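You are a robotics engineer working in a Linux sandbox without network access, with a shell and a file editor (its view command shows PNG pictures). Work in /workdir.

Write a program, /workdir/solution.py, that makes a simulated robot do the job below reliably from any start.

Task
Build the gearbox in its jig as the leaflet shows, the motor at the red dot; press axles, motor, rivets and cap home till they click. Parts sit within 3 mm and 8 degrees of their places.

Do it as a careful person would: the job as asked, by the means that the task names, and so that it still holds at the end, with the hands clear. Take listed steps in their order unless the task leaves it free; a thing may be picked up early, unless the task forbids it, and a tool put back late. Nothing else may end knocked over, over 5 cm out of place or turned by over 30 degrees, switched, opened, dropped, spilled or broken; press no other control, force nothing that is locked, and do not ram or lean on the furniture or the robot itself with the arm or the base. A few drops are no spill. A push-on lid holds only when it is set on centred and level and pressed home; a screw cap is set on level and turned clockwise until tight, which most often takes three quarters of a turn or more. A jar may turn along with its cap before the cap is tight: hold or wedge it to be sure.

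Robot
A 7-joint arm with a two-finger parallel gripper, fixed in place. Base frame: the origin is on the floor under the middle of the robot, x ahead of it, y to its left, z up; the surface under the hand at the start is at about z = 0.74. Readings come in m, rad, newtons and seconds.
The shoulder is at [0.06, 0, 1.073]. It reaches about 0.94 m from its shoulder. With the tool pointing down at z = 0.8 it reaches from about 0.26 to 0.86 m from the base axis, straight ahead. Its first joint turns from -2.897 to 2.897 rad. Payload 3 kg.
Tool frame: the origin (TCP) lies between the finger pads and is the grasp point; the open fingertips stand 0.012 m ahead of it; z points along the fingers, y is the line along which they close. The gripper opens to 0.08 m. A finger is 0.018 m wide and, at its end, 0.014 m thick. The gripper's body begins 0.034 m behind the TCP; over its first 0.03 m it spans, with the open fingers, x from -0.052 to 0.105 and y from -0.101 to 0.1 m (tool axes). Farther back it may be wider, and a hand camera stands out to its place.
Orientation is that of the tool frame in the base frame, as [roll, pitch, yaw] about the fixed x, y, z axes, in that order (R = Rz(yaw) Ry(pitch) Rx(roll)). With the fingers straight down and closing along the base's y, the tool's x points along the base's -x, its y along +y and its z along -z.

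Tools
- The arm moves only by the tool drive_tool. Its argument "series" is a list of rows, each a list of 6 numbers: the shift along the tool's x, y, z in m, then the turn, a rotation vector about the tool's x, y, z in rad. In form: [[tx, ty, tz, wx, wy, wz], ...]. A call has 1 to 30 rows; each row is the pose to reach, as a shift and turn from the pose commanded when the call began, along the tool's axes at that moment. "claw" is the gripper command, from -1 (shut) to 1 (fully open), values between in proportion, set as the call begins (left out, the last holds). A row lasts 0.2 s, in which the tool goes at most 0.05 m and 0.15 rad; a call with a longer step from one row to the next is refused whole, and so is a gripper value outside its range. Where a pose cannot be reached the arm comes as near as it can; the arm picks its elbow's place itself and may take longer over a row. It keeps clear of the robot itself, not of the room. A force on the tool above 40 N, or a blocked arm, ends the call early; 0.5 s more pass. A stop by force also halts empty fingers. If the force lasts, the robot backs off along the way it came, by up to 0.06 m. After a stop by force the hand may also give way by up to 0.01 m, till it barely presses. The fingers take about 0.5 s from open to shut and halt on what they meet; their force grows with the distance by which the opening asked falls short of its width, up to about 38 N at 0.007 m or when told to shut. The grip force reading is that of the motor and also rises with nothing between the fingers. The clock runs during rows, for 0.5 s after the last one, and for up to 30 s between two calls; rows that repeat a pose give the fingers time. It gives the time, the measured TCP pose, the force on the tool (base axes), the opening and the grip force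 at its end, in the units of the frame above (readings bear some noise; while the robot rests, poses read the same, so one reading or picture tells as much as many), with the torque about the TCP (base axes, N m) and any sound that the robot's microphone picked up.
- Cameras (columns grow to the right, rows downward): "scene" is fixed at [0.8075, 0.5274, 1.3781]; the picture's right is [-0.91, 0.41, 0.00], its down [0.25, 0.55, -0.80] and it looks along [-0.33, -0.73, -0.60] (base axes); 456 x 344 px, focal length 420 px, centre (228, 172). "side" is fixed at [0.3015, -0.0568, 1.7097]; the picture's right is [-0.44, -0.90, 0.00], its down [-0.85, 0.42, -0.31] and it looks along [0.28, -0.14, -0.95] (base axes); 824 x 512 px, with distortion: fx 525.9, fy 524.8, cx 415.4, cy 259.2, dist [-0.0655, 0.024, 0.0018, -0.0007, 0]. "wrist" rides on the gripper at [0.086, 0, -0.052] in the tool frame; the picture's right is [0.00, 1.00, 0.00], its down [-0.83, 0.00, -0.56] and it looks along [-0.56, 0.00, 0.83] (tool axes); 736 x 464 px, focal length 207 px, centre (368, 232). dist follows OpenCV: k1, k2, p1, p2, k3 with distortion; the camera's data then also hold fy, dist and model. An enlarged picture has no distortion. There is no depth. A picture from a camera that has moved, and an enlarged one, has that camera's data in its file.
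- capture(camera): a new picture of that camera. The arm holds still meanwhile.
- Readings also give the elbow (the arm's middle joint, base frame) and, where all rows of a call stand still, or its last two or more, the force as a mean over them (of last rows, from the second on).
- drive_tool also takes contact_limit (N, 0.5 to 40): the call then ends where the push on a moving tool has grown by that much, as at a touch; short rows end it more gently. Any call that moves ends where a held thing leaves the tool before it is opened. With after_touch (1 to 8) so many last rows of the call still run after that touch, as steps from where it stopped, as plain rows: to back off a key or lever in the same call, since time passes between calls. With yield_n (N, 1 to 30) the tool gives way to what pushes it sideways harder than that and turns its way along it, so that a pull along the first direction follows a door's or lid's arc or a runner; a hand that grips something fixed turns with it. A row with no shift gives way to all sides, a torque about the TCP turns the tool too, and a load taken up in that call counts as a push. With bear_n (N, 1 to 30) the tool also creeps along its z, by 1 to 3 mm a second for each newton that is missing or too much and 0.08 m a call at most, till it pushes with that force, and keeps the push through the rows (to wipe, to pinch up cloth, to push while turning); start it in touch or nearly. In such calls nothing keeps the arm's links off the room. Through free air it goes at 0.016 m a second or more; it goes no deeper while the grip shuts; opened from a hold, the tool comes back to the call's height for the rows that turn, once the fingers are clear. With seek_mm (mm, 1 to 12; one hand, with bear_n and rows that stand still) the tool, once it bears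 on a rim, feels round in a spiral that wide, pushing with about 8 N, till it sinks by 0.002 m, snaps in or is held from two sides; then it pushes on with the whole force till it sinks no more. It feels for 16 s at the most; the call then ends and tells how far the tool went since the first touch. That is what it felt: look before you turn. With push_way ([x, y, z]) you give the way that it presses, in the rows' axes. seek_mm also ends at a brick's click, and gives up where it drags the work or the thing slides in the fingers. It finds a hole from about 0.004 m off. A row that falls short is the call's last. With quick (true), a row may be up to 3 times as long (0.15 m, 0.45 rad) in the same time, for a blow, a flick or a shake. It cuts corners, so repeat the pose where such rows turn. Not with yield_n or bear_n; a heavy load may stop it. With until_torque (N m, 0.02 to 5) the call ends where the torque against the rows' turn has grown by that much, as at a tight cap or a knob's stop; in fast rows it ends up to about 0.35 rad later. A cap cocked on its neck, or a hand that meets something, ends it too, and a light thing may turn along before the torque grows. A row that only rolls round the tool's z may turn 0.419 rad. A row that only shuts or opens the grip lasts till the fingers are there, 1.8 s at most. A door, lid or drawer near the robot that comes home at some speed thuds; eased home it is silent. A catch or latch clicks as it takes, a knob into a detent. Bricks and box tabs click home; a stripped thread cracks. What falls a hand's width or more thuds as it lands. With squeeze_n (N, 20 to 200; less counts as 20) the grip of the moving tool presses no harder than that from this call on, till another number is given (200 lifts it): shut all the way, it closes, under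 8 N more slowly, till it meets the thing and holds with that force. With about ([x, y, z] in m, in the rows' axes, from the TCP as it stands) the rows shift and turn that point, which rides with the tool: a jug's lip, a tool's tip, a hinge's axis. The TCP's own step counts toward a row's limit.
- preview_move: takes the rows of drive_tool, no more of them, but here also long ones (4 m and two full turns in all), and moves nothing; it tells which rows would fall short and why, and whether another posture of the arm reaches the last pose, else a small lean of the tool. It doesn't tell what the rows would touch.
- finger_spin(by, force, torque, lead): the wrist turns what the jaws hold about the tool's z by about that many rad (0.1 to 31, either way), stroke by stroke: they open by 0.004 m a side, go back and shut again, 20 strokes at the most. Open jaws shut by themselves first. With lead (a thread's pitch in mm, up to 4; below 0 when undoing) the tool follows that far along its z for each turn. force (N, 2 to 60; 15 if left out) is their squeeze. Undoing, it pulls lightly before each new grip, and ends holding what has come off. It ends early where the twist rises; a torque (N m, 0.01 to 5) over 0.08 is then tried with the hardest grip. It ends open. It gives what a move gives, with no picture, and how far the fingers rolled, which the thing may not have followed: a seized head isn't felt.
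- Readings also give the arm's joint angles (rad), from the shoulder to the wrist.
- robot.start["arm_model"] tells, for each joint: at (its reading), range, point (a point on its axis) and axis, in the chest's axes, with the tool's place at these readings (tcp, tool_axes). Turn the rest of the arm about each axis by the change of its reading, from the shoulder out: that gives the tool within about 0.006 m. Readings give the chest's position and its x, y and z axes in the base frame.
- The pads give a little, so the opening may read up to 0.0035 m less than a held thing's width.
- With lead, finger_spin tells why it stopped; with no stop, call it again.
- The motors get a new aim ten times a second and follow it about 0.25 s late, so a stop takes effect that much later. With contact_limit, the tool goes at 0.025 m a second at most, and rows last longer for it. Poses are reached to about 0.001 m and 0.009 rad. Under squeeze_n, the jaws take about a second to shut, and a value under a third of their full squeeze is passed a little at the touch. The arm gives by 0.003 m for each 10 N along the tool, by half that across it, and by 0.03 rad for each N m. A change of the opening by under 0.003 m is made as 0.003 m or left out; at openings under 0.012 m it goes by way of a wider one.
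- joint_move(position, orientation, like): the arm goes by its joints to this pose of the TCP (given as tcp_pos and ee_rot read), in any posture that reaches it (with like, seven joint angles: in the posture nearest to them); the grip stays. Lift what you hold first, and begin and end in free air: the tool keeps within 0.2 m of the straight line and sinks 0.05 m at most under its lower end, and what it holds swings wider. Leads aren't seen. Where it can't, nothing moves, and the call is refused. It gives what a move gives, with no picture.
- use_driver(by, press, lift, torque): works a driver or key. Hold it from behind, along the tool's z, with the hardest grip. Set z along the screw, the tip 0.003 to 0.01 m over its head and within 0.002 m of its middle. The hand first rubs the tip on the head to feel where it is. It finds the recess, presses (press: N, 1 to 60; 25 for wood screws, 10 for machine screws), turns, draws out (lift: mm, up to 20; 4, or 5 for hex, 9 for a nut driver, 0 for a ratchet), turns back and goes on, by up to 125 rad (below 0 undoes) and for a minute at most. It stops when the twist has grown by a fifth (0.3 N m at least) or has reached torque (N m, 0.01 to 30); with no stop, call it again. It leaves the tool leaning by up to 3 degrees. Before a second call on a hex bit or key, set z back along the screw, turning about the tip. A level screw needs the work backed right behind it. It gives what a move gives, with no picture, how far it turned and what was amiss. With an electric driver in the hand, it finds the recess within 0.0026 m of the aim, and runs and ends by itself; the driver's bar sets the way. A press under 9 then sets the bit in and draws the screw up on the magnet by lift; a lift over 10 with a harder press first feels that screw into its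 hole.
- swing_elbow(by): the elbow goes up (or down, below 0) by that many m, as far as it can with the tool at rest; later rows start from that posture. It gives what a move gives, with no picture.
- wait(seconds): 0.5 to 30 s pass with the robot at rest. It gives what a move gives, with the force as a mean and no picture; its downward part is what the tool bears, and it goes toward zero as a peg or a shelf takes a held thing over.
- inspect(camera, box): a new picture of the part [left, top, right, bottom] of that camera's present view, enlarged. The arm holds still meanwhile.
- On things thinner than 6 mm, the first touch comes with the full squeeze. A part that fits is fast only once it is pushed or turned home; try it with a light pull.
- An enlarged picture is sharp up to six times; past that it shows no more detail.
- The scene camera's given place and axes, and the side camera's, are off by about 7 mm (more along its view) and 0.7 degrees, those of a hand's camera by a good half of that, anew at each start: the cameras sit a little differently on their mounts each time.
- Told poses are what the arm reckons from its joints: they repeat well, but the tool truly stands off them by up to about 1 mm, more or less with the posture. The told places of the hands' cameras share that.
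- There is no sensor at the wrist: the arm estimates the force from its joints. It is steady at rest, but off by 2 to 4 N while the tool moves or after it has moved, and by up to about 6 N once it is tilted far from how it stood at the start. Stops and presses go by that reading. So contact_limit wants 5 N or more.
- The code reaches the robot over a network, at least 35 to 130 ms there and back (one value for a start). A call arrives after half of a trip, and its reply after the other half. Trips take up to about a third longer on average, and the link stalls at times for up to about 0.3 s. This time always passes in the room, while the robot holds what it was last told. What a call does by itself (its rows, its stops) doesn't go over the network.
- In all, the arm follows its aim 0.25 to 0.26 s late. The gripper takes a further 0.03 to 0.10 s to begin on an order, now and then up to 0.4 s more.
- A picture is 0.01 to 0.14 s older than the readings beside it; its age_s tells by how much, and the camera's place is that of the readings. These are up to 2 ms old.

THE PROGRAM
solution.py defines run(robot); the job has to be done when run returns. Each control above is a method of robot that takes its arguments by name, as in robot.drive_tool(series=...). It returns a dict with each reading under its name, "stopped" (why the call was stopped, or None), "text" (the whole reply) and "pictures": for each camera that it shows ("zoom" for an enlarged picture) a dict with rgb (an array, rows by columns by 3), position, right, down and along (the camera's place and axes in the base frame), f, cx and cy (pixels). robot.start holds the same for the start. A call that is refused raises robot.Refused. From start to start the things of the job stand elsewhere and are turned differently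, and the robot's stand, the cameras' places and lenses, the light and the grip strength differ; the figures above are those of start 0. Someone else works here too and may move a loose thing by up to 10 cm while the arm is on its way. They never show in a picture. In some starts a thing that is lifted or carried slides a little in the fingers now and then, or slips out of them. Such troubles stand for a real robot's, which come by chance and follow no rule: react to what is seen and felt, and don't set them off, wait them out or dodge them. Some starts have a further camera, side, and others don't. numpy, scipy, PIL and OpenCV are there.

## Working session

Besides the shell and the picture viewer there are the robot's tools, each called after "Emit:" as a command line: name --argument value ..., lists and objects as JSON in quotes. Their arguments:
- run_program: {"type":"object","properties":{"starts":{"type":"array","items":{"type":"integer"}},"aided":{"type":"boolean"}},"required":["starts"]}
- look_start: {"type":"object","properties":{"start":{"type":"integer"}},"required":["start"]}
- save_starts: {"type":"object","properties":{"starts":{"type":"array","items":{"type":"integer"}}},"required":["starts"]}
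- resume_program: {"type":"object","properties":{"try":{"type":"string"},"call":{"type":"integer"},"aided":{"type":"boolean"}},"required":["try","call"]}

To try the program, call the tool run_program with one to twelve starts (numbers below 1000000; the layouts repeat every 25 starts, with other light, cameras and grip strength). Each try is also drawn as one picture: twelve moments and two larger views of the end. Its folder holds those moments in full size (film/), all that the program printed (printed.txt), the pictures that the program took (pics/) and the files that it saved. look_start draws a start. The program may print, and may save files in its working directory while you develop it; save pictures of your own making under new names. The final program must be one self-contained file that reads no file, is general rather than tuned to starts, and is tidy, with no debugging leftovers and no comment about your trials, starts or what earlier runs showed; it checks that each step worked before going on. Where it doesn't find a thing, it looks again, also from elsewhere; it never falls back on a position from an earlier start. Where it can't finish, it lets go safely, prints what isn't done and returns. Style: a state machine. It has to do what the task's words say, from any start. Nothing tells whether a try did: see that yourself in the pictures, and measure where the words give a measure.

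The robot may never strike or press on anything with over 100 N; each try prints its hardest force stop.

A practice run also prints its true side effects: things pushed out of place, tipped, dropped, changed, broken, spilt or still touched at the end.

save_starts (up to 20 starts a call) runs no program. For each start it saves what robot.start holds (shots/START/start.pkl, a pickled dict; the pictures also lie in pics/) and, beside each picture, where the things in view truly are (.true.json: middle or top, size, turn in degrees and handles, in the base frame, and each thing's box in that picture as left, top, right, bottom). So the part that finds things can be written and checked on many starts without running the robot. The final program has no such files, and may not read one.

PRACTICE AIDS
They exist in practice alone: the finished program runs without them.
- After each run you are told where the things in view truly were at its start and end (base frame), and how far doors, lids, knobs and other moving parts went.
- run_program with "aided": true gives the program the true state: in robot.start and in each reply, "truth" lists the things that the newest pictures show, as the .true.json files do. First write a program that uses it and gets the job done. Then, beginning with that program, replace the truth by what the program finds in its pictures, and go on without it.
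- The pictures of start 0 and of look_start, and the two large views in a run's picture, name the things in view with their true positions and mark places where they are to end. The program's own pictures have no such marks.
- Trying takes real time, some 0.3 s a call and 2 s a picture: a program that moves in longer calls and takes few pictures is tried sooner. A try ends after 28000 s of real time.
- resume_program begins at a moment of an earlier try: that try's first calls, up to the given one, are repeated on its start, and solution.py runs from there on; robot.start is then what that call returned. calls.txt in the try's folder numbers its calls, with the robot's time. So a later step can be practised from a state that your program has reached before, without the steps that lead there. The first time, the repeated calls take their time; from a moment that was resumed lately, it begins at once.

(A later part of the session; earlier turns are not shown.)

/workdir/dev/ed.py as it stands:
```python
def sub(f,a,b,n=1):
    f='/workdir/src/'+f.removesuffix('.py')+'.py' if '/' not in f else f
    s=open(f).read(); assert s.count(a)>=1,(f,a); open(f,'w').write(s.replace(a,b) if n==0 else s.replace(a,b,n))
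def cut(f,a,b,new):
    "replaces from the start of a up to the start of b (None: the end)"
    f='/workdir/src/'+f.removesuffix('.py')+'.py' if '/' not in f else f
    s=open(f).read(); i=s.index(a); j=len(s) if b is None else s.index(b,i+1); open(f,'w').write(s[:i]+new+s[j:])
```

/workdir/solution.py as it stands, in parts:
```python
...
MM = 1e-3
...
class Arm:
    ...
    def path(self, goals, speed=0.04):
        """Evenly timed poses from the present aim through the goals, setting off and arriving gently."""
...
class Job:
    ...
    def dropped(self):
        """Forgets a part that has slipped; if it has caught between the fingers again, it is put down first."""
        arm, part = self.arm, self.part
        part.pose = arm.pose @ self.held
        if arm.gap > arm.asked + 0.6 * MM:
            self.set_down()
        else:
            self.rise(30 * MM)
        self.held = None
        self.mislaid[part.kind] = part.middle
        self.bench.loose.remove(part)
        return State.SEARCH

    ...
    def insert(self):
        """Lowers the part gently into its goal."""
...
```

Emit:
run_program --starts '[742,731,732,736,738,741,743,744,748,749,726,729]'

```text
start 742: the program ran to its end; ended at 1423 s after 752 calls; force stops 0; side effects: none; picture: runs/059_start742/film.png
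truly, at the start (base frame, m): grey gear case middle [0.447, -0.056, 0.757], turned 13.0 degrees; white gear middle [0.776, -0.067, 0.758], turned -89.0 degrees; white gear middle [0.777, -0.117, 0.758], turned -89.0 degrees; white gear middle [0.778, -0.167, 0.758], turned -89.0 degrees; orange output gear middle [0.781, -0.32, 0.762], turned 151.0 degrees; long red sleeve middle [0.688, -0.191, 0.754], turned 39.0 degrees; middle yellow sleeve middle [0.645, -0.281, 0.752], turned -14.0 degrees; short blue sleeve middle [0.694, -0.155, 0.75], turned 49.0 degrees; blue top plate middle [0.575, -0.255, 0.75], turned -92.0 degrees; black feed roller middle [0.471, -0.304, 0.746], turned 167.0 degrees; small motor middle [0.611, -0.084, 0.748], turned 77.0 degrees; black push rivet middle [0.616, -0.2, 0.745], turned 17.0 degrees; black push rivet middle [0.473, -0.24, 0.745], turned -103.0 degrees; black push rivet middle [0.858, -0.37, 0.745], turned -79.0 degrees; black push rivet middle [0.449, 0.107, 0.745], turned 150.0 degrees; green shaft cap middle [0.705, -0.368, 0.744], turned 49.0 degrees
truly, at the end (base frame, m): grey gear case middle [0.62, 0.097, 0.765], turned -90.0 degrees; white gear middle [0.62, 0.128, 0.762], turned -43.0 degrees; white gear middle [0.62, 0.104, 0.766], turned -29.0 degrees; white gear middle [0.62, 0.08, 0.77], turned -29.0 degrees; orange output gear middle [0.62, 0.056, 0.786], turned -179.0 degrees; long red sleeve middle [0.62, 0.128, 0.773], turned 120.0 degrees; middle yellow sleeve middle [0.62, 0.104, 0.775], turned 61.0 degrees; short blue sleeve middle [0.62, 0.08, 0.777], turned 106.0 degrees; blue top plate middle [0.62, 0.098, 0.783], turned -90.0 degrees; black feed roller middle [0.62, 0.056, 0.791], turned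 -163.0 degrees; steel axle middle [0.62, 0.079, 0.769], turned -29.0 degrees; small motor middle [0.62, 0.15, 0.772], turned -90.0 degrees; black push rivet middle [0.641, 0.158, 0.784], turned 119.0 degrees; black push rivet middle [0.641, 0.037, 0.784], turned -3.0 degrees; black push rivet middle [0.599, 0.037, 0.784], turned -15.0 degrees; black push rivet middle [0.599, 0.158, 0.784], turned -34.0 degrees
The gearbox is built.
built 20 cpu 252 MB 304 {'SEARCH': 2, 'LOCATE': 31, 'PICK': 35, 'PRESS': 10}

start 731: the program ran to its end; ended at 1183 s after 661 calls; force stops 0; side effects: none; picture: runs/059_start731/film.png
truly, at the start (base frame, m): grey gear case middle [0.435, 0.009, 0.757], turned -18.0 degrees; white gear middle [0.775, -0.052, 0.758], turned -90.0 degrees; white gear middle [0.775, -0.102, 0.758], turned -90.0 degrees; white gear middle [0.775, -0.152, 0.758], turned -90.0 degrees; orange output gear middle [0.775, -0.202, 0.77], turned -90.0 degrees; long red sleeve middle [0.739, -0.057, 0.754], turned -73.0 degrees; middle yellow sleeve middle [0.521, -0.327, 0.746], turned -129.0 degrees; short blue sleeve middle [0.542, -0.038, 0.744], turned -16.0 degrees; blue top plate middle [0.583, -0.271, 0.75], turned -91.0 degrees; black feed roller middle [0.792, -0.301, 0.752], turned 94.0 degrees; small motor middle [0.696, 0.023, 0.748], turned -124.0 degrees; black push rivet middle [0.641, -0.243, 0.751], turned -77.0 degrees; black push rivet middle [0.587, -0.146, 0.745], turned 50.0 degrees; black push rivet middle [0.826, -0.144, 0.745], turned -138.0 degrees; black push rivet middle [0.765, 0.056, 0.745], turned -110.0 degrees; green shaft cap middle [0.4, -0.134, 0.744], turned 111.0 degrees
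truly, at the end (base frame, m): grey gear case middle [0.62, 0.098, 0.765], turned -90.0 degrees; white gear middle [0.62, 0.128, 0.762], turned -48.0 degrees; white gear middle [0.62, 0.104, 0.766], turned -31.0 degrees; white gear middle [0.621, 0.08, 0.77], turned -31.0 degrees; orange output gear middle [0.621, 0.056, 0.786], turned -76.0 degrees; long red sleeve middle [0.62, 0.128, 0.773], turned -155.0 degrees; middle yellow sleeve middle [0.621, 0.103, 0.775], turned -22.0 degrees; short blue sleeve middle [0.62, 0.079, 0.777], turned 30.0 degrees; blue top plate middle [0.62, 0.097, 0.783], turned -90.0 degrees; black feed roller middle [0.621, 0.056, 0.791], turned 108.0 degrees; steel axle middle [0.62, 0.08, 0.769], turned -30.0 degrees; small motor middle [0.62, 0.151, 0.772], turned 89.0 degrees; black push rivet middle [0.641, 0.037, 0.784], turned 16.0 degrees; black push rivet middle [0.599, 0.037, 0.784], turned -105.0 degrees; black push rivet middle [0.599, 0.158, 0.784], turned 136.0 degrees; black push rivet middle [0.641, 0.158, 0.784], turned 0.0 degrees
The gearbox is built.
built 20 cpu 189 MB 299 {'SEARCH': 1, 'LOCATE': 29, 'PICK': 32, 'PRESS': 10}

start 732: the program ran to its end; ended at 1347 s after 724 calls; force stops 0; side effects: none; picture: runs/059_start732/film.png
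truly, at the start (base frame, m): grey gear case middle [0.469, -0.097, 0.757], turned 69.0 degrees; white gear middle [0.775, -0.102, 0.758], turned -90.0 degrees; white gear middle [0.775, -0.152, 0.758], turned -90.0 degrees; white gear middle [0.775, -0.202, 0.758], turned -90.0 degrees; orange output gear middle [0.802, -0.285, 0.762], turned -93.0 degrees; long red sleeve middle [0.813, -0.362, 0.748], turned -111.0 degrees; middle yellow sleeve middle [0.695, -0.429, 0.746], turned -94.0 degrees; short blue sleeve middle [0.817, -0.418, 0.744], turned -6.0 degrees; blue top plate middle [0.496, -0.328, 0.75], turned -62.0 degrees; black feed roller middle [0.584, -0.176, 0.746], turned -95.0 degrees; small motor middle [0.752, -0.017, 0.748], turned 136.0 degrees; black push rivet middle [0.603, -0.276, 0.745], turned -89.0 degrees; black push rivet middle [0.441, -0.201, 0.745], turned 78.0 degrees; black push rivet middle [0.658, -0.343, 0.751], turned -138.0 degrees; black push rivet middle [0.694, 0.011, 0.745], turned -127.0 degrees; green shaft cap middle [0.526, 0.068, 0.744], turned -58.0 degrees
truly, at the end (base frame, m): grey gear case middle [0.62, 0.047, 0.765], turned -90.0 degrees; white gear middle [0.621, 0.077, 0.762], turned -31.0 degrees; white gear middle [0.621, 0.053, 0.766], turned -30.0 degrees; white gear middle [0.621, 0.029, 0.77], turned -31.0 degrees; orange output gear middle [0.621, 0.005, 0.786], turned -77.0 degrees; long red sleeve middle [0.62, 0.078, 0.773], turned -31.0 degrees; middle yellow sleeve middle [0.62, 0.054, 0.775], turned 46.0 degrees; short blue sleeve middle [0.62, 0.03, 0.777], turned -10.0 degrees; blue top plate middle [0.621, 0.047, 0.783], turned -90.0 degrees; black feed roller middle [0.621, 0.006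, 0.791], turned -80.0 degrees; steel axle middle [0.62, 0.029, 0.769], turned -30.0 degrees; small motor middle [0.62, 0.1, 0.772], turned -89.0 degrees; black push rivet middle [0.599, -0.013, 0.784], turned -110.0 degrees; black push rivet middle [0.641, 0.108, 0.784], turned 35.0 degrees; black push rivet middle [0.641, -0.013, 0.784], turned -163.0 degrees; black push rivet middle [0.599, 0.108, 0.784], turned -149.0 degrees
The gearbox is built.
built 20 cpu 354 MB 317 {'SEARCH': 4, 'LOCATE': 29, 'PICK': 32, 'PRESS': 10}

start 736: the program ran to its end; ended at 1336 s after 730 calls; force stops 0; side effects: none; picture: runs/059_start736/film.png
truly, at the start (base frame, m): grey gear case middle [0.453, 0.066, 0.757], turned 119.0 degrees; white gear middle [0.775, -0.002, 0.758], turned -90.0 degrees; white gear middle [0.775, -0.052, 0.758], turned -90.0 degrees; white gear middle [0.775, -0.102, 0.758], turned -90.0 degrees; orange output gear middle [0.747, -0.168, 0.762], turned -121.0 degrees; long red sleeve middle [0.826, -0.315, 0.748], turned 86.0 degrees; middle yellow sleeve middle [0.716, -0.32, 0.746], turned -176.0 degrees; short blue sleeve middle [0.464, -0.115, 0.744], turned -107.0 degrees; blue top plate middle [0.492, -0.228, 0.75], turned -84.0 degrees; black feed roller middle [0.623, -0.332, 0.746], turned -167.0 degrees; small motor middle [0.715, 0.08, 0.748], turned -173.0 degrees; black push rivet middle [0.715, -0.064, 0.751], turned -66.0 degrees; black push rivet middle [0.819, -0.197, 0.748], turned 8.0 degrees; black push rivet middle [0.587, 0.014, 0.745], turned 140.0 degrees; black push rivet middle [0.417, -0.124, 0.745], turned -162.0 degrees; green shaft cap middle [0.797, -0.163, 0.75], turned -85.0 degrees
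truly, at the end (base frame, m): grey gear case middle [0.62, 0.147, 0.765], turned -90.0 degrees; white gear middle [0.62, 0.178, 0.762], turned -45.0 degrees; white gear middle [0.62, 0.153, 0.766], turned -45.0 degrees; white gear middle [0.62, 0.129, 0.77], turned -30.0 degrees; orange output gear middle [0.62, 0.105, 0.786], turned -90.0 degrees; long red sleeve middle [0.62, 0.177, 0.773], turned -140.0 degrees; middle yellow sleeve middle [0.62, 0.153, 0.775], turned -42.0 degrees; short blue sleeve middle [0.62, 0.129, 0.777], turned -45.0 degrees; blue top plate middle [0.62, 0.148, 0.783], turned -90.0 degrees; black feed roller middle [0.62, 0.105, 0.791], turned -77.0 degrees; steel axle middle [0.62, 0.129, 0.769], turned -45.0 degrees; small motor middle [0.62, 0.2, 0.772], turned 90.0 degrees; black push rivet middle [0.641, 0.208, 0.784], turned 30.0 degrees; black push rivet middle [0.641, 0.087, 0.784], turned 164.0 degrees; black push rivet middle [0.599, 0.208, 0.784], turned -165.0 degrees; black push rivet middle [0.599, 0.087, 0.784], turned -128.0 degrees
The gearbox is built.
built 20 cpu 306 MB 298 {'SEARCH': 1, 'LOCATE': 32, 'PICK': 35, 'PRESS': 10}

start 738: the program ran to its end; ended at 1215 s after 682 calls; force stops 0; side effects: none; picture: runs/059_start738/film.png
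truly, at the start (base frame, m): grey gear case middle [0.492, -0.022, 0.757], turned -171.0 degrees; white gear middle [0.775, -0.002, 0.758], turned -90.0 degrees; white gear middle [0.775, -0.052, 0.758], turned -90.0 degrees; white gear middle [0.775, -0.102, 0.758], turned -90.0 degrees; orange output gear middle [0.735, -0.2, 0.762], turned 76.0 degrees; long red sleeve middle [0.718, -0.314, 0.748], turned 137.0 degrees; middle yellow sleeve middle [0.593, -0.051, 0.746], turned 87.0 degrees; short blue sleeve middle [0.722, 0.182, 0.744], turned 72.0 degrees; blue top plate middle [0.57, -0.223, 0.75], turned -90.0 degrees; black feed roller middle [0.765, -0.335, 0.746], turned 61.0 degrees; small motor middle [0.625, 0.011, 0.751], turned 180.0 degrees; black push rivet middle [0.54, -0.322, 0.745], turned 143.0 degrees; black push rivet middle [0.551, -0.108, 0.745], turned 13.0 degrees; black push rivet middle [0.413, -0.099, 0.745], turned 60.0 degrees; black push rivet middle [0.849, -0.286, 0.745], turned -130.0 degrees; green shaft cap middle [0.684, -0.352, 0.744], turned 163.0 degrees
truly, at the end (base frame, m): grey gear case middle [0.62, 0.148, 0.765], turned -90.0 degrees; white gear middle [0.62, 0.178, 0.762], turned -45.0 degrees; white gear middle [0.62, 0.154, 0.766], turned -46.0 degrees; white gear middle [0.62, 0.13, 0.77], turned -30.0 degrees; orange output gear middle [0.62, 0.106, 0.786], turned 124.0 degrees; long red sleeve middle [0.62, 0.178, 0.773], turned -72.0 degrees; middle yellow sleeve middle [0.62, 0.154, 0.775], turned 134.0 degrees; short blue sleeve middle [0.62, 0.13, 0.777], turned 97.0 degrees; blue top plate middle [0.62, 0.148, 0.783], turned -90.0 degrees; black feed roller middle [0.62, 0.106, 0.791], turned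 165.0 degrees; steel axle middle [0.62, 0.13, 0.769], turned -58.0 degrees; small motor middle [0.62, 0.201, 0.772], turned 90.0 degrees; black push rivet middle [0.641, 0.087, 0.784], turned -16.0 degrees; black push rivet middle [0.641, 0.208, 0.784], turned 55.0 degrees; black push rivet middle [0.599, 0.087, 0.784], turned 45.0 degrees; black push rivet middle [0.599, 0.208, 0.784], turned -135.0 degrees
The gearbox is built.
built 20 cpu 204 MB 312 {'SEARCH': 2, 'LOCATE': 27, 'PICK': 31, 'PRESS': 10}

start 741: the program ran to its end; ended at 1426 s after 777 calls; force stops 0; side effects: none; picture: runs/059_start741/film.png
truly, at the start (base frame, m): grey gear case middle [0.486, -0.154, 0.757], turned 85.0 degrees; white gear middle [0.775, -0.102, 0.758], turned -90.0 degrees; white gear middle [0.775, -0.152, 0.758], turned -90.0 degrees; white gear middle [0.775, -0.202, 0.758], turned -90.0 degrees; orange output gear middle [0.723, -0.238, 0.762], turned 85.0 degrees; long red sleeve middle [0.646, -0.419, 0.748], turned -94.0 degrees; middle yellow sleeve middle [0.68, -0.413, 0.746], turned 163.0 degrees; short blue sleeve middle [0.442, -0.385, 0.744], turned 60.0 degrees; blue top plate middle [0.559, -0.357, 0.75], turned -97.0 degrees; black feed roller middle [0.572, -0.096, 0.746], turned 67.0 degrees; small motor middle [0.625, -0.071, 0.749], turned -13.0 degrees; black push rivet middle [0.715, -0.334, 0.751], turned 99.0 degrees; black push rivet middle [0.769, -0.01, 0.745], turned -106.0 degrees; black push rivet middle [0.724, -0.421, 0.745], turned -134.0 degrees; black push rivet middle [0.742, -0.318, 0.751], turned 151.0 degrees; green shaft cap middle [0.784, -0.452, 0.744], turned 121.0 degrees
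truly, at the end (base frame, m): grey gear case middle [0.62, 0.048, 0.765], turned -90.0 degrees; white gear middle [0.621, 0.078, 0.762], turned -30.0 degrees; white gear middle [0.62, 0.054, 0.766], turned -30.0 degrees; white gear middle [0.62, 0.03, 0.77], turned -30.0 degrees; orange output gear middle [0.621, 0.006, 0.786], turned 98.0 degrees; long red sleeve middle [0.62, 0.078, 0.773], turned -58.0 degrees; middle yellow sleeve middle [0.62, 0.054, 0.775], turned -78.0 degrees; short blue sleeve middle [0.62, 0.03, 0.777], turned 176.0 degrees; blue top plate middle [0.621, 0.049, 0.783], turned -90.0 degrees; black feed roller middle [0.621, 0.006, 0.791], turned 52.0 degrees; steel axle middle [0.62, 0.03, 0.769], turned 0.0 degrees; small motor middle [0.62, 0.101, 0.772], turned -89.0 degrees; black push rivet middle [0.641, -0.012, 0.784], turned -74.0 degrees; black push rivet middle [0.599, 0.109, 0.784], turned -179.0 degrees; black push rivet middle [0.599, -0.012, 0.784], turned 136.0 degrees; black push rivet middle [0.641, 0.109, 0.784], turned 1.0 degrees
The gearbox is built.
built 20 cpu 333 MB 335 {'SEARCH': 4, 'LOCATE': 32, 'PICK': 35, 'PRESS': 10}

start 743: the program ran to its end; ended at 1165 s after 658 calls; force stops 0; side effects: none; picture: runs/059_start743/film.png
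truly, at the start (base frame, m): grey gear case middle [0.44, 0.435, 0.757], turned 127.0 degrees; white gear middle [0.62, 0.617, 0.758], turned -45.0 degrees; white gear middle [0.656, 0.582, 0.758], turned -45.0 degrees; white gear middle [0.691, 0.546, 0.758], turned -45.0 degrees; orange output gear middle [0.716, 0.469, 0.762], turned 103.0 degrees; long red sleeve middle [0.535, 0.451, 0.748], turned -59.0 degrees; middle yellow sleeve middle [0.528, 0.229, 0.746], turned 134.0 degrees; short blue sleeve middle [0.586, 0.397, 0.744], turned -10.0 degrees; blue top plate middle [0.637, 0.269, 0.75], turned -44.0 degrees; black feed roller middle [0.49, 0.655, 0.746], turned 42.0 degrees; small motor middle [0.436, 0.585, 0.756], turned -113.0 degrees; black push rivet middle [0.514, 0.476, 0.745], turned 90.0 degrees; black push rivet middle [0.664, 0.425, 0.751], turned 126.0 degrees; black push rivet middle [0.683, 0.359, 0.751], turned -33.0 degrees; black push rivet middle [0.536, 0.596, 0.745], turned 34.0 degrees; green shaft cap middle [0.854, 0.36, 0.744], turned 91.0 degrees
truly, at the end (base frame, m): grey gear case middle [0.405, 0.614, 0.765], turned -45.0 degrees; white gear middle [0.384, 0.635, 0.762], turned -15.0 degrees; white gear middle [0.401, 0.618, 0.766], turned 31.0 degrees; white gear middle [0.418, 0.601, 0.77], turned 30.0 degrees; orange output gear middle [0.435, 0.584, 0.786], turned 133.0 degrees; middle yellow sleeve middle [0.401, 0.618, 0.775], turned -161.0 degrees; blue top plate middle [0.405, 0.614, 0.783], turned -45.0 degrees; black feed roller middle [0.435, 0.584, 0.791], turned 73.0 degrees; steel axle middle [0.418, 0.601, 0.769], turned 0.0 degrees; small motor middle [0.368, 0.651, 0.772], turned -46.0 degrees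; black push rivet middle [0.377, 0.671, 0.784], turned -93.0 degrees; black push rivet middle [0.433, 0.556, 0.784], turned -88.0 degrees; black push rivet middle [0.463, 0.586, 0.784], turned 0.0 degrees; black push rivet middle [0.347, 0.642, 0.784], turned -121.0 degrees; green shaft cap middle [0.435, 0.584, 0.802], turned 163.0 degrees; grease pot middle [0.486, 0.744, 0.761], turned -33.0 degrees
The gearbox is built.
built 20 cpu 259 MB 260 {'SEARCH': 0, 'LOCATE': 28, 'PICK': 32, 'PRESS': 10}

start 744: the program ran to its end; ended at 1566 s after 804 calls; force stops 0; side effects: none; picture: runs/059_start744/film.png
truly, at the start (base frame, m): grey gear case middle [0.39, 0.061, 0.757], turned 32.0 degrees; white gear middle [0.775, -0.002, 0.758], turned -90.0 degrees; white gear middle [0.775, -0.052, 0.758], turned -90.0 degrees; white gear middle [0.775, -0.102, 0.758], turned -90.0 degrees; orange output gear middle [0.764, -0.218, 0.762], turned 81.0 degrees; long red sleeve middle [0.715, 0.088, 0.748], turned -89.0 degrees; middle yellow sleeve middle [0.641, -0.065, 0.752], turned -4.0 degrees; short blue sleeve middle [0.713, -0.085, 0.75], turned -111.0 degrees; blue top plate middle [0.443, -0.191, 0.75], turned -116.0 degrees; black feed roller middle [0.85, -0.308, 0.746], turned 177.0 degrees; small motor middle [0.699, -0.027, 0.754], turned -166.0 degrees; black push rivet middle [0.814, -0.319, 0.745], turned 95.0 degrees; black push rivet middle [0.414, -0.161, 0.745], turned 137.0 degrees; black push rivet middle [0.63, -0.289, 0.745], turned -156.0 degrees; black push rivet middle [0.703, -0.119, 0.751], turned -24.0 degrees; green shaft cap middle [0.525, -0.144, 0.744], turned 137.0 degrees
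truly, at the end (base frame, m): grey gear case middle [0.62, 0.148, 0.765], turned -90.0 degrees; white gear middle [0.62, 0.178, 0.762], turned -45.0 degrees; white gear middle [0.62, 0.154, 0.766], turned -45.0 degrees; white gear middle [0.62, 0.13, 0.77], turned -45.0 degrees; orange output gear middle [0.62, 0.106, 0.786], turned 113.0 degrees; long red sleeve middle [0.62, 0.178, 0.773], turned -16.0 degrees; middle yellow sleeve middle [0.62, 0.154, 0.775], turned 50.0 degrees; short blue sleeve middle [0.621, 0.13, 0.777], turned -92.0 degrees; blue top plate middle [0.62, 0.148, 0.783], turned -90.0 degrees; black feed roller middle [0.62, 0.106, 0.791], turned -7.0 degrees; steel axle middle [0.62, 0.13, 0.769], turned -45.0 degrees; small motor middle [0.62, 0.201, 0.772], turned 90.0 degrees; black push rivet middle [0.599, 0.088, 0.784], turned -135.0 degrees; black push rivet middle [0.599, 0.209, 0.784], turned 76.0 degrees; black push rivet middle [0.641, 0.088, 0.784], turned -15.0 degrees; black push rivet middle [0.641, 0.209, 0.784], turned 29.0 degrees
The gearbox is built.
built 20 cpu 348 MB 301 {'SEARCH': 2, 'LOCATE': 34, 'PICK': 38, 'PRESS': 10}

start 748: the program ran to its end; ended at 1194 s after 646 calls; force stops 0; side effects: none; picture: runs/059_start748/film.png
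truly, at the start (base frame, m): grey gear case middle [0.514, 0.0, 0.757], turned 141.0 degrees; white gear middle [0.775, -0.002, 0.758], turned -90.0 degrees; white gear middle [0.775, -0.052, 0.758], turned -90.0 degrees; white gear middle [0.775, -0.102, 0.758], turned -90.0 degrees; orange output gear middle [0.785, -0.229, 0.762], turned -134.0 degrees; long red sleeve middle [0.675, 0.096, 0.745], turned -90.0 degrees; middle yellow sleeve middle [0.549, -0.313, 0.746], turned -128.0 degrees; short blue sleeve middle [0.757, -0.317, 0.744], turned 7.0 degrees; blue top plate middle [0.53, -0.169, 0.75], turned -97.0 degrees; black feed roller middle [0.709, 0.158, 0.746], turned -106.0 degrees; small motor middle [0.693, -0.023, 0.754], turned -125.0 degrees; black push rivet middle [0.704, -0.305, 0.745], turned 53.0 degrees; black push rivet middle [0.637, -0.091, 0.751], turned 39.0 degrees; black push rivet middle [0.7, -0.108, 0.751], turned 18.0 degrees; black push rivet middle [0.791, -0.156, 0.754], turned -7.0 degrees; green shaft cap middle [0.861, -0.306, 0.744], turned 9.0 degrees
truly, at the end (base frame, m): grey gear case middle [0.62, 0.148, 0.765], turned -90.0 degrees; white gear middle [0.62, 0.178, 0.762], turned -45.0 degrees; white gear middle [0.62, 0.154, 0.766], turned -47.0 degrees; white gear middle [0.62, 0.13, 0.77], turned -30.0 degrees; orange output gear middle [0.621, 0.106, 0.786], turned -104.0 degrees; long red sleeve middle [0.62, 0.178, 0.773], turned -150.0 degrees; middle yellow sleeve middle [0.62, 0.154, 0.775], turned 4.0 degrees; short blue sleeve middle [0.62, 0.13, 0.777], turned 50.0 degrees; blue top plate middle [0.62, 0.148, 0.783], turned -90.0 degrees; black feed roller middle [0.62, 0.106, 0.791], turned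 -106.0 degrees; steel axle middle [0.62, 0.13, 0.769], turned -45.0 degrees; small motor middle [0.62, 0.201, 0.772], turned -90.0 degrees; black push rivet middle [0.641, 0.088, 0.784], turned 15.0 degrees; black push rivet middle [0.599, 0.209, 0.784], turned -165.0 degrees; black push rivet middle [0.641, 0.209, 0.784], turned 0.0 degrees; black push rivet middle [0.599, 0.088, 0.784], turned 46.0 degrees
The gearbox is built.
built 20 cpu 228 MB 259 {'SEARCH': 0, 'LOCATE': 27, 'PICK': 31, 'PRESS': 10}

start 749: the program ran to its end; ended at 1221 s after 729 calls; force stops 0; side effects: none; picture: runs/059_start749/film.png
truly, at the start (base frame, m): grey gear case middle [0.491, -0.192, 0.757], turned -133.0 degrees; white gear middle [0.775, -0.202, 0.758], turned -90.0 degrees; white gear middle [0.775, -0.252, 0.758], turned -90.0 degrees; white gear middle [0.775, -0.302, 0.758], turned -90.0 degrees; orange output gear middle [0.775, -0.352, 0.77], turned -90.0 degrees; long red sleeve middle [0.384, -0.201, 0.748], turned 177.0 degrees; middle yellow sleeve middle [0.725, -0.403, 0.752], turned 155.0 degrees; short blue sleeve middle [0.385, -0.374, 0.744], turned 40.0 degrees; blue top plate middle [0.584, -0.405, 0.75], turned -91.0 degrees; black feed roller middle [0.801, -0.487, 0.75], turned -124.0 degrees; small motor middle [0.726, -0.106, 0.748], turned 29.0 degrees; black push rivet middle [0.721, -0.367, 0.751], turned 78.0 degrees; black push rivet middle [0.713, -0.501, 0.745], turned 61.0 degrees; black push rivet middle [0.623, -0.535, 0.745], turned 143.0 degrees; black push rivet middle [0.428, -0.294, 0.745], turned -18.0 degrees; green shaft cap middle [0.793, -0.138, 0.744], turned 64.0 degrees
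truly, at the end (base frame, m): grey gear case middle [0.62, -0.053, 0.765], turned -90.0 degrees; white gear middle [0.62, -0.023, 0.762], turned -146.0 degrees; white gear middle [0.62, -0.047, 0.766], turned -127.0 degrees; white gear middle [0.62, -0.071, 0.77], turned -105.0 degrees; orange output gear middle [0.62, -0.095, 0.786], turned -90.0 degrees; long red sleeve middle [0.62, -0.023, 0.773], turned 137.0 degrees; middle yellow sleeve middle [0.62, -0.047, 0.775], turned -133.0 degrees; short blue sleeve middle [0.62, -0.071, 0.777], turned 45.0 degrees; blue top plate middle [0.62, -0.053, 0.783], turned -90.0 degrees; black feed roller middle [0.62, -0.095, 0.791], turned 106.0 degrees; steel axle middle [0.62, -0.071, 0.769], turned -104.0 degrees; small motor middle [0.62, 0.0, 0.772], turned 90.0 degrees; black push rivet middle [0.641, 0.008, 0.784], turned 31.0 degrees; black push rivet middle [0.599, -0.113, 0.784], turned -46.0 degrees; black push rivet middle [0.641, -0.113, 0.784], turned -138.0 degrees; black push rivet middle [0.599, 0.008, 0.784], turned -180.0 degrees
The gearbox is built.
built 20 cpu 199 MB 303 {'SEARCH': 4, 'LOCATE': 30, 'PICK': 32, 'PRESS': 10}

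start 726: the program ran to its end; ended at 1062 s after 641 calls; force stops 0; side effects: none; picture: runs/059_start726/film.png
truly, at the start (base frame, m): grey gear case middle [0.462, 0.252, 0.757], turned -137.0 degrees; white gear middle [0.656, 0.511, 0.758], turned -45.0 degrees; white gear middle [0.691, 0.476, 0.758], turned -45.0 degrees; white gear middle [0.727, 0.44, 0.758], turned -45.0 degrees; orange output gear middle [0.762, 0.405, 0.77], turned -45.0 degrees; long red sleeve middle [0.837, 0.356, 0.754], turned 160.0 degrees; middle yellow sleeve middle [0.633, 0.411, 0.752], turned -148.0 degrees; short blue sleeve middle [0.723, 0.324, 0.75], turned 23.0 degrees; blue top plate middle [0.71, 0.185, 0.75], turned -47.0 degrees; black feed roller middle [0.604, 0.181, 0.746], turned 57.0 degrees; steel axle middle [0.575, 0.432, 0.762], turned -45.0 degrees; small motor middle [0.584, 0.56, 0.748], turned -15.0 degrees; black push rivet middle [0.653, 0.147, 0.745], turned -164.0 degrees; black push rivet middle [0.536, 0.422, 0.746], turned -148.0 degrees; black push rivet middle [0.356, 0.448, 0.745], turned -130.0 degrees; black push rivet middle [0.591, 0.315, 0.745], turned -152.0 degrees
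truly, at the end (base frame, m): grey gear case middle [0.44, 0.508, 0.765], turned -45.0 degrees; white gear middle [0.419, 0.529, 0.762], turned 14.0 degrees; white gear middle [0.436, 0.512, 0.766], turned 15.0 degrees; white gear middle [0.453, 0.495, 0.77], turned 0.0 degrees; orange output gear middle [0.47, 0.478, 0.786], turned -30.0 degrees; long red sleeve middle [0.419, 0.529, 0.773], turned -109.0 degrees; middle yellow sleeve middle [0.436, 0.512, 0.775], turned -75.0 degrees; short blue sleeve middle [0.453, 0.495, 0.777], turned -15.0 degrees; blue top plate middle [0.441, 0.508, 0.783], turned -45.0 degrees; black feed roller middle [0.47, 0.478, 0.791], turned 86.0 degrees; steel axle middle [0.453, 0.495, 0.769], turned 15.0 degrees; small motor middle [0.403, 0.545, 0.772], turned 135.0 degrees; black push rivet middle [0.498, 0.48, 0.784], turned 0.0 degrees; black push rivet middle [0.412, 0.565, 0.784], turned 48.0 degrees; black push rivet middle [0.383, 0.536, 0.784], turned -118.0 degrees; black push rivet middle [0.468, 0.45, 0.784], turned -150.0 degrees
The gearbox is built.
built 20 cpu 168 MB 247 {'SEARCH': 0, 'LOCATE': 26, 'PICK': 30, 'PRESS': 10}

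start 729: the program ran to its end; ended at 1075 s after 610 calls; force stops 0; side effects: none; picture: runs/059_start729/film.png
truly, at the start (base frame, m): grey gear case middle [0.337, 0.323, 0.757], turned 146.0 degrees; white gear middle [0.656, 0.511, 0.758], turned -45.0 degrees; white gear middle [0.691, 0.476, 0.758], turned -45.0 degrees; white gear middle [0.727, 0.44, 0.758], turned -45.0 degrees; orange output gear middle [0.796, 0.328, 0.762], turned 87.0 degrees; long red sleeve middle [0.535, 0.553, 0.748], turned 19.0 degrees; middle yellow sleeve middle [0.803, 0.189, 0.746], turned -141.0 degrees; short blue sleeve middle [0.593, 0.537, 0.744], turned 48.0 degrees; blue top plate middle [0.649, 0.152, 0.75], turned -41.0 degrees; black feed roller middle [0.816, 0.398, 0.751], turned 86.0 degrees; small motor middle [0.555, 0.381, 0.748], turned 83.0 degrees; black push rivet middle [0.841, 0.256, 0.745], turned 148.0 degrees; black push rivet middle [0.874, 0.267, 0.745], turned 89.0 degrees; black push rivet middle [0.544, 0.506, 0.745], turned -168.0 degrees; black push rivet middle [0.774, 0.444, 0.746], turned 46.0 degrees; green shaft cap middle [0.579, 0.309, 0.744], turned -35.0 degrees
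truly, at the end (base frame, m): grey gear case middle [0.44, 0.508, 0.765], turned -45.0 degrees; white gear middle [0.419, 0.529, 0.762], turned -30.0 degrees; white gear middle [0.436, 0.512, 0.766], turned 16.0 degrees; white gear middle [0.453, 0.495, 0.77], turned 1.0 degrees; orange output gear middle [0.47, 0.479, 0.786], turned 102.0 degrees; long red sleeve middle [0.419, 0.529, 0.773], turned 109.0 degrees; middle yellow sleeve middle [0.436, 0.512, 0.775], turned 11.0 degrees; short blue sleeve middle [0.453, 0.495, 0.777], turned 5.0 degrees; blue top plate middle [0.44, 0.508, 0.783], turned -45.0 degrees; black feed roller middle [0.47, 0.478, 0.791], turned 140.0 degrees; steel axle middle [0.453, 0.495, 0.769], turned 15.0 degrees; small motor middle [0.403, 0.545, 0.772], turned 136.0 degrees; black push rivet middle [0.383, 0.536, 0.784], turned -92.0 degrees; black push rivet middle [0.498, 0.48, 0.784], turned 0.0 degrees; black push rivet middle [0.412, 0.566, 0.784], turned 105.0 degrees; black push rivet middle [0.468, 0.45, 0.784], turned -90.0 degrees
The gearbox is built.
built 20 cpu 175 MB 247 {'SEARCH': 0, 'LOCATE': 26, 'PICK': 30, 'PRESS': 10}
```

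```bash
cd /workdir; python dev/an.py 059 | grep -E "^==|SEARCH|noplan|rake|shove|cap:|x " | cut -c1-330
```

```text
== 059_start726 
54 axle: L54(.69 t0) seat0.0,0/0 P16 * L77(.68 t0) seat0.0,0/0 P14 * L103(.69 t0) seat0.0,0/0 P18 * L129(.69 t0) seat0.0,0/0 x P10 * 
357 cap: L357(.89 t0) upright6.4,30/30 
373 plate: L373(.81 t0) seat0.2,0/0 x 
618 cap: L618(.90 t0) seat0.2,0/0 P9 *
== 059_start729 
587 cap: L587(.92 t0) seat0.2,0/0 P9 *
== 059_start731 
400 rivet: L400(.83 t90) lying9.4,0/0 L415(.82 t90) holder8.0,50/40 L433(.79 t0) seat0.3,0/0 P17 * L456(.84 t90) lying10.9,0/0 L471(.83 t90) seat6.0,48/42 C(0.1 1.4 0.7) home0.7,0/0 P18 * L506(.84 t90) seat5.8,50/40 C(0.0 1.4 0.0) home0.7,0/0 P19 * L541(.81 t90) lying10.9,0/0 L560(0.35 t90)>SEARCH SEARCH564 L582(.80 t90) seat5.5
638 cap: L638(.94 t0) seat0.2,0/0 P9 *
== 059_start732 
329 blue sleeve: L329(.89 t0) rake10.3,30/8 A342(h.88 d1.2 r2 g.77) L354(0.33 t0)>SEARCH SEARCH359 L377(.92 t0) rake10.0,16/6 CARRY388>SEARCH SEARCH389 L410(.91 t0) seat5.3,45/45 
452 rivet: L452(.79 t90) lying9.8,4/4 L467(.76 t90) holder7.6,50/40 L485(.76 t0) seat0.3,0/0 P20 * L511(.79 t90) seat6.1,50/40 C(0.3 1.4 0.4) home0.7,0/0 P18 * L547(.78 t90) seat6.6,45/45 C(0.0 1.4 0.4) home0.7,0/0 P18 * L581(.69 t89) lying12.0,1/0 CARRY592>SEARCH SEARCH594 L612(.77 t90) lying13.5,0/0 CARRY623>SEARCH SEARCH625 L
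701 cap: L701(.89 t0) seat0.2,0/0 P13 *
== 059_start736 
277 red sleeve: L277(.93 t0) rake9.3,48/13 A291(h.87 d0.6 r0 g.42) L302(.89 t90) aside11.8,4/4 L319(.89 t91) upright7.0,30/51 L334(.91 t0) seat0.1,0/0 
395 plate: L395(.84 t0) seat0.2,4/4 x 
423 rivet: L423(.83 t90) lying9.7,8/8 L438(.82 t90) lying13.5,0/0 L453(.81 t90) holder7.6,50/40 L471(.73 t0) seat0.3,0/0 P14 * L495(.64 t90) lying9.5,0/0 pick499>LOCATE[met=0.90 gap=16.0] L507(0.37 t90)>SEARCH SEARCH511 L529(.61 t90) lying9.5,0/0 L544(.80 t90) seat5.8,50/40 C(0.2 1.3 0.4 ) home0.7,0/0 P14 * L579(.83 t90) seat5.3
707 cap: L707(.83 t0) seat0.3,0/0 P9 *
== 059_start738 
215 output gear: L215(0.31 t0)>SEARCH SEARCH219 L237(.75 t0) seat0.0,0/0 
352 rivet: L352(.73 t90) rake14.6,42/7 L376(.82 t90) aside11.8,16/16 
416 rivet: L416(.81 t90) holder9.1,50/40 L434(.78 t0) seat0.3,0/0 P18 * L457(.80 t90) seat8.4,48/42 C(0.0 1.3 0.3) home0.7,0/0 P16 * L495(.80 t90) seat5.4,50/40 CARRY506>SEARCH SEARCH508 L526(.68 t90) seat5.4,50/40 C(0.1 1.5 0.3 ) home0.7,0/0 P16 * L560(.80 t90) lying13.2,34/34 L577(.78 t90) lying13.5,0/0 L592(.78 t90) seat5.4,5
648 cap: L648(.90 t0) seat2.7,25/25 C(0.0 1.6 0.2) home0.6,0/0 P12 *
== 059_start741 
338 rivet: L338(.80 t90) aside11.3,4/4 pick342>LOCATE[met=0.34 gap=20.9] L350(0.23 t90)>SEARCH SEARCH354 L379(.69 t90) aside13.1,25/25 CARRY390>SEARCH SEARCH392 
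410 cap: L410(.90 t0) rake9.0,45/10 CARRY421>SEARCH SEARCH422 L440(.89 t0) rake9.0,45/10 A453(h.51 d4.5 r5 g.60) L467(.87 t0) upright3.3,0/0 
503 rivet: L503(.80 t90) lying10.9,0/0 L518(.80 t90) holder7.7,50/40 L536(.71 t0) seat0.3,0/0 P17 * L562(.66 t90) lying9.7,8/8 L578(.79 t90) seat5.8,50/40 C(0.2 1.5 0.5) home0.7,0/0 P14 * L613(.82 t89) lying11.6,8/8 CARRY624>SEARCH SEARCH626 L644(.79 t90) lying13.6,8/8 L659(.78 t90) seat5.4,50/40 A671(h.86 d1.0 r1 g.73) C(0.1 1.
754 cap: L754(.91 t0) seat0.2,0/0 P8 *
== 059_start742 
343 rivet: L343(.77 t90) rake19.5,38/10 L367(.82 t90) turn0.2,0/1 L383(.75 t90) rake16.9,45/17 CARRY394>SEARCH SEARCH396 L414(.84 t90) lying14.8,25/25 L432(.75 t90) rake8.9,42/7 A445(h.91 d0.8 r3 g.72) L457(.80 t90) lying13.4,4/4 CARRY469>SEARCH SEARCH471 
698 cap: L698(.88 t180) lying9.7,42/33 L714(.87 t90) upright6.3,42/31 L729(.91 t0) seat0.2,0/0 P10 *
== 059_start743 
362 cap: L362(.88 t0) rake8.8,50/15 L388(.90 t0) upright3.6,8/8 
634 cap: L634(.92 t0) seat0.2,0/0 P14 *
== 059_start744 
348 roller: L348(.82 t0) rake10.9,45/3 A360(h.82 d0.2 r0 g.44) L371(.84 t0) noplan 
376 rivet: L376(.83 t90) rake5.8,16/6 L403(.80 t90) lying9.5,4/4 L422(.78 t90) aside11.5,0/0 
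480 rivet: L480(.71 t89) holder7.8,48/41 CARRY491>SEARCH SEARCH493 L511(.84 t180) lying11.2,25/50 L526(.79 t90) lying13.6,4/4 pick531>LOCATE[met=0.13 gap=16.5] L533(0.35 t90)>SEARCH SEARCH537 L555(.78 t91) seat9.1,45/46 C(0.1 1.4 0.4) home0.7,0/0 P15 * L592(.69 t90) seat5.7,50/40 C(0.0 1.4 0.1) home0.7,0/0 P13 * L627(.78 t90) ly
767 cap: L767(.91 t0) seat0.2,0/0 A779(h.87 d0.5 r6 g.71) C(0.1 1.7 0.3) home0.6,0/0 P10 *
== 059_start748 
363 cap: L363(.89 t0) rake12.4,50/15 L387(.87 t0) upright6.3,38/38 
623 cap: L623(.93 t0) seat0.2,0/0 P9 *
== 059_start749 
30 case: L30(.20 t0)>SEARCH SEARCH34 L52(.76 t0) seat0.2,0/0 
386 rivet: L386(.82 t90) aside17.8,16/16 CARRY397>SEARCH SEARCH399 
437 rivet: L437(.76 t90) lying10.0,0/0 L452(.80 t90) holder8.0,50/40 L470(.77 t0) seat0.3,0/0 P18 * L494(.68 t90) seat7.5,48/42 C(0.0 1.4 0.4) home0.7,0/0 P15 * L532(0.13 t90)>SEARCH SEARCH536 L554(.85 t90) lying9.5,0/0 L569(.80 t90) seat5.4,50/40 C(0.2 1.3 0.3) home0.7,0/0 P16 * L604(.82 t89) aside12.0,12/12 CARRY615>SEARCH SEA
705 cap: L705(.90 t0) seat0.2,0/0 P14 *
```

```bash
cd /workdir; cat build.py; cat src/a_head.py; grep -n "print(" src/*.py
```

```text
"""build.py            -> dev/sol.py only (src + harness)
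build.py dev [NAME=value ...] -> also solution.py with the harness ; build.py final -> solution.py without it"""
import glob,sys,re
src=''.join(open(f).read() for f in sorted(glob.glob('/workdir/src/*.py')))
har=open('/workdir/dev/harness.py').read()
open('/workdir/dev/sol.py','w').write(src+har)
if len(sys.argv)>1:
    for a in sys.argv[2:]:
        k,v=a.split('=',1); har=re.sub(rf'^{k} = .*$',f'{k} = {v if v.isdigit() else repr(v)}',har,flags=re.M)
    open('/workdir/solution.py','w').write(src+(har if sys.argv[1]=='dev' else ''))
"""Builds the note feed gearbox in its jig, in the order of the leaflet."""
import itertools
import math
import re
from collections import Counter
from dataclasses import dataclass, replace
from enum import Enum, auto
from functools import cache, cached_property
from operator import itemgetter

import cv2
import numpy as np
from scipy import fft, ndimage
from scipy.spatial.transform import Rotation

MM = 1e-3
DEG = math.pi / 180
EX, EY, EZ = np.eye(3)
first, second = itemgetter(0), itemgetter(1)


# ---------------------------------------------------------------- poses

def unit(v):
    v = np.asarray(v, float)
    return v / (np.linalg.norm(v, axis=-1, keepdims=True) + 1e-12)


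def rot(vec):
    return cv2.Rodrigues(np.asarray(vec, float))[0]


def rotvec(R):
    return Rotation.from_matrix(R[:3, :3]).as_rotvec()


def pose(p=(0, 0, 0), R=None):
    T = np.eye(4)
    T[:3, 3] = p
    if R is not None:
        T[:3, :3] = R
    return T


def flat_pose(x, y, z, yaw):
    return pose((x, y, z), rot(EZ * yaw))


def inv(T):
    return pose(-T[:3, :3].T @ T[:3, 3], T[:3, :3].T)


def apply(T, points):
    return np.asarray(points, float) @ T[:3, :3].T + T[:3, 3]


def at(T, x=0.0, y=0.0, z=0.0):
    """The place of a point that is given in mm in the frame T."""
    return apply(T, np.array([x, y, z]) * MM)


def moved(T, shift):
    return pose(T[:3, 3] + shift, T[:3, :3])


def nudged(T, step):
    """T shifted by step[:3] and turned by step[3:] about its origin, in the parent's axes."""
    return pose(T[:3, 3] + step[:3], rot(step[3:]) @ T[:3, :3])


def line_between(a, b, step, turn=0.14):
    """Poses on the straight way from a to b, no farther apart than a step (m) and a turn (rad)."""
    change = np.r_[b[:3, 3] - a[:3, 3], rotvec(b @ inv(a))]
    count = max(1, math.ceil(np.linalg.norm(change[:3]) / step), math.ceil(np.linalg.norm(change[3:]) / turn))
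    return [nudged(a, change * (i + 1) / count) for i in range(count)]


def heading(T):
    return math.atan2(T[1, 0], T[0, 0])


def wrap(angle):
    return (angle + math.pi) % (2 * math.pi) - math.pi


def direction(angle):
    return np.array([math.cos(angle), math.sin(angle), 0.0])


def angle_between(a, b):
    return math.acos(np.clip(np.dot(unit(a), unit(b)), -1, 1))


def frame_along(z, x=None):
    """Axes whose z is given and whose x lies as near to the given one as it can."""
    z = unit(z)
    if x is None or np.linalg.norm(np.cross(z, unit(x))) < 1e-3:
        x = EX if abs(z[0]) < 0.8 else EY
    y = unit(np.cross(z, x))
    return np.column_stack([np.cross(y, z), y, z])


def distance(a, b):
    return float(np.linalg.norm(np.asarray(a) - np.asarray(b)))
src/j_job.py:75:                print(f"Fault in state {state.name}: {fault!r}")
src/j_job.py:732:        print("Not built in: " + ", ".join(left) if left else "The gearbox is built.")
```

```bash
cd /workdir; python - <<'E'
import sys; sys.path.insert(0,'/workdir/dev')
from ed import *
sub('j_job','''        arm, part = self.arm, self.part
        part.pose = arm.pose @ self.held
        if arm.gap > arm.asked + 0.6 * MM:
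''','''        arm, part = self.arm, self.part
        print(f"The {part.kind.name} has slipped from the fingers and is looked for anew.")
        part.pose = arm.pose @ self.held
        if arm.gap > arm.asked + 0.6 * MM:
''')
E
python build.py final; wc solution.py; awk 'length>120' solution.py; python -m pyflakes solution.py 2>&1 | head; python -c "import solution; print(solution.run)"; grep -nE "open\(|pickle|truth|imwrite|np\.load|np\.save|TODO|debug|trial|start [0-9]|time\.|import os" solution.py; grep -nE "#" solution.py | grep -v -- "-----" | cut -c1-150 | head -120; tail -5 solution.py; cp solution.py final_candidate.py
```

```text
  2882  18862 145819 solution.py
python3.13: No module named pyflakes
<function run at 0x7f245d1df7e0>
364:    width: float = 0.0      # between the pads
365:    band: tuple = ()        # the stretch of z that the pads may hold
366:    length: float = 0.0     # of the flat sides that the pads hold; 0 for a small part
367:    shelf: float = 0.0      # the top of a wheel that the fingers must stay above
368:    flips: bool = False     # alike at both ends
369:    flats: bool = False     # a small part that is not round
370:    glint: tuple = ()       # the pale streak on a mirror-like part that lies: its x upward, half its width, its ends
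371:    toothed: tuple = ()     # a gear's shape with its teeth, as seen from above and from below
372:    pitch: float = 0.0      # the turn in degrees after which the teeth repeat
396:    score: float = 1.0      # how sure it is that it is there
444:# What the hand hides in a picture. A finger has its x outward from its pad and its y toward its tip.
452:# The usual ln(red / green), ln(blue / green) and brightness of each colour, then how widely each varies.
499:        self.weight = np.float32(1)     # how much each pixel counts in the search for parts
773:        self.doubt = 1.0        # the aim's variance as a share of one reading's
774:        self.asked = self.gap   # the opening that was last asked for
775:        self.clicked = False    # whether a part has snapped in since this was last cleared
776:        self.popped = False     # whether a part has come out of its snap since then
777:        self.blocked = False    # whether the last call ended with a link of the arm against something
939:SIGHT = np.linspace((25, 0, -8), (80, 0, -48), 10) * MM     # from the camera to the fingers
1022:OPENING = 6.0           # by how many mm the fingers stand wider than a part
1024:# The heights of the fingertips over a part's underside that are tried, in mm.
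1033:    tool: np.ndarray            # where the tool takes the part
1034:    part: np.ndarray            # the part's pose at that moment
1036:    rough: bool = False         # good only to move the part to a free spot
1038:    spot: np.ndarray = None     # the part's pose when it is let go, or set down to rake
1039:    end: np.ndarray = None      # its pose when it has raked; the tool's when it has shoved
1317:FIELD = (-560, 360), (-520, 260)        # the part of the bench that is searched, in mm from where the board first lay
1685:    seat: tuple             # in mm from the middle of the case's underside
1686:    entry: float            # the part is guided over so many mm above its seat
1687:    lifts: tuple = (0,)     # the heights above its seat at which it may be let go
1705:# What holds a part upright on the board: the places, the height of the part's underside, the guided depth.
1708:RAKE = 80 * MM          # how far a part is drawn out of a corner
1709:SHOVE = 60 * MM         # how far it is pushed away from what keeps the fingers off
1710:SLIDE = 1.5 * MM        # how far the fingers may slide down a part that they press home
1711:FAR = 0.79              # beyond this reach the hand has to lean
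1712:# Where a part may lie in the tool's x and z (mm) to be looked at, and what each choice costs.
1724:    ends: np.ndarray = None     # for raking, where it is drawn to from each pose
1750:        self.field = board.pose     # the frame in which the bench is searched
1753:        self.spares = {}        # for each kind, the next likeliest places of a part
1754:        self.built = {}         # the part of each step that is done
1755:        self.failed = []        # poses that the tool did not get to, or that were of no use
2170:# The tries to insert a part: how far the measured error is trusted, and a shift in mm toward the camera and across.
2172:SWING = 20 * DEG        # how far a long part may tip between the fingers while it is carried
2173:SURE = 0.5              # a part that scores less from afar may be something else
2174:MOST_LOOKS = 24         # for one step of the leaflet
2177:MOST_PICKS = 100        # for the whole job
2188:        self.first_views = []       # of the whole field
2189:        self.views = []             # the latest such
2190:        self.doubted = []           # kinds and places at which a part was not found or could not be taken
2191:        self.mislaid = {}           # for a kind of which a part was dropped or has gone: where it was last
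2192:        self.suspects = []          # the steps of the axles of which one was heard to pop out of its snap
2194:        self.part = None            # the part that is being worked on
2195:        self.aside = False          # whether that part is only in the way
2196:        self.raked = None           # the part that the plate is to draw out of a corner
2197:        self.guided = False         # whether the part stands in its guide, short of its seat
2199:        self.held = None            # the part's pose in the tool while it is held
2200:        self.grip = 0.0             # the opening on it
2201:        self.askew = False          # whether it sits between the fingers in a way that could not be made out
2202:        self.emptying = False       # whether parts are being taken off so that the case can be tipped out
2203:        self.pours = 0              # how often it was tipped out
2205:        self.shift = np.zeros(3)    # of this try from where the goal was measured
2206:        self.error = np.eye(4)      # what makes told poses true at the goal
        return State.DONE


def run(robot):
    Job(robot).run()
```

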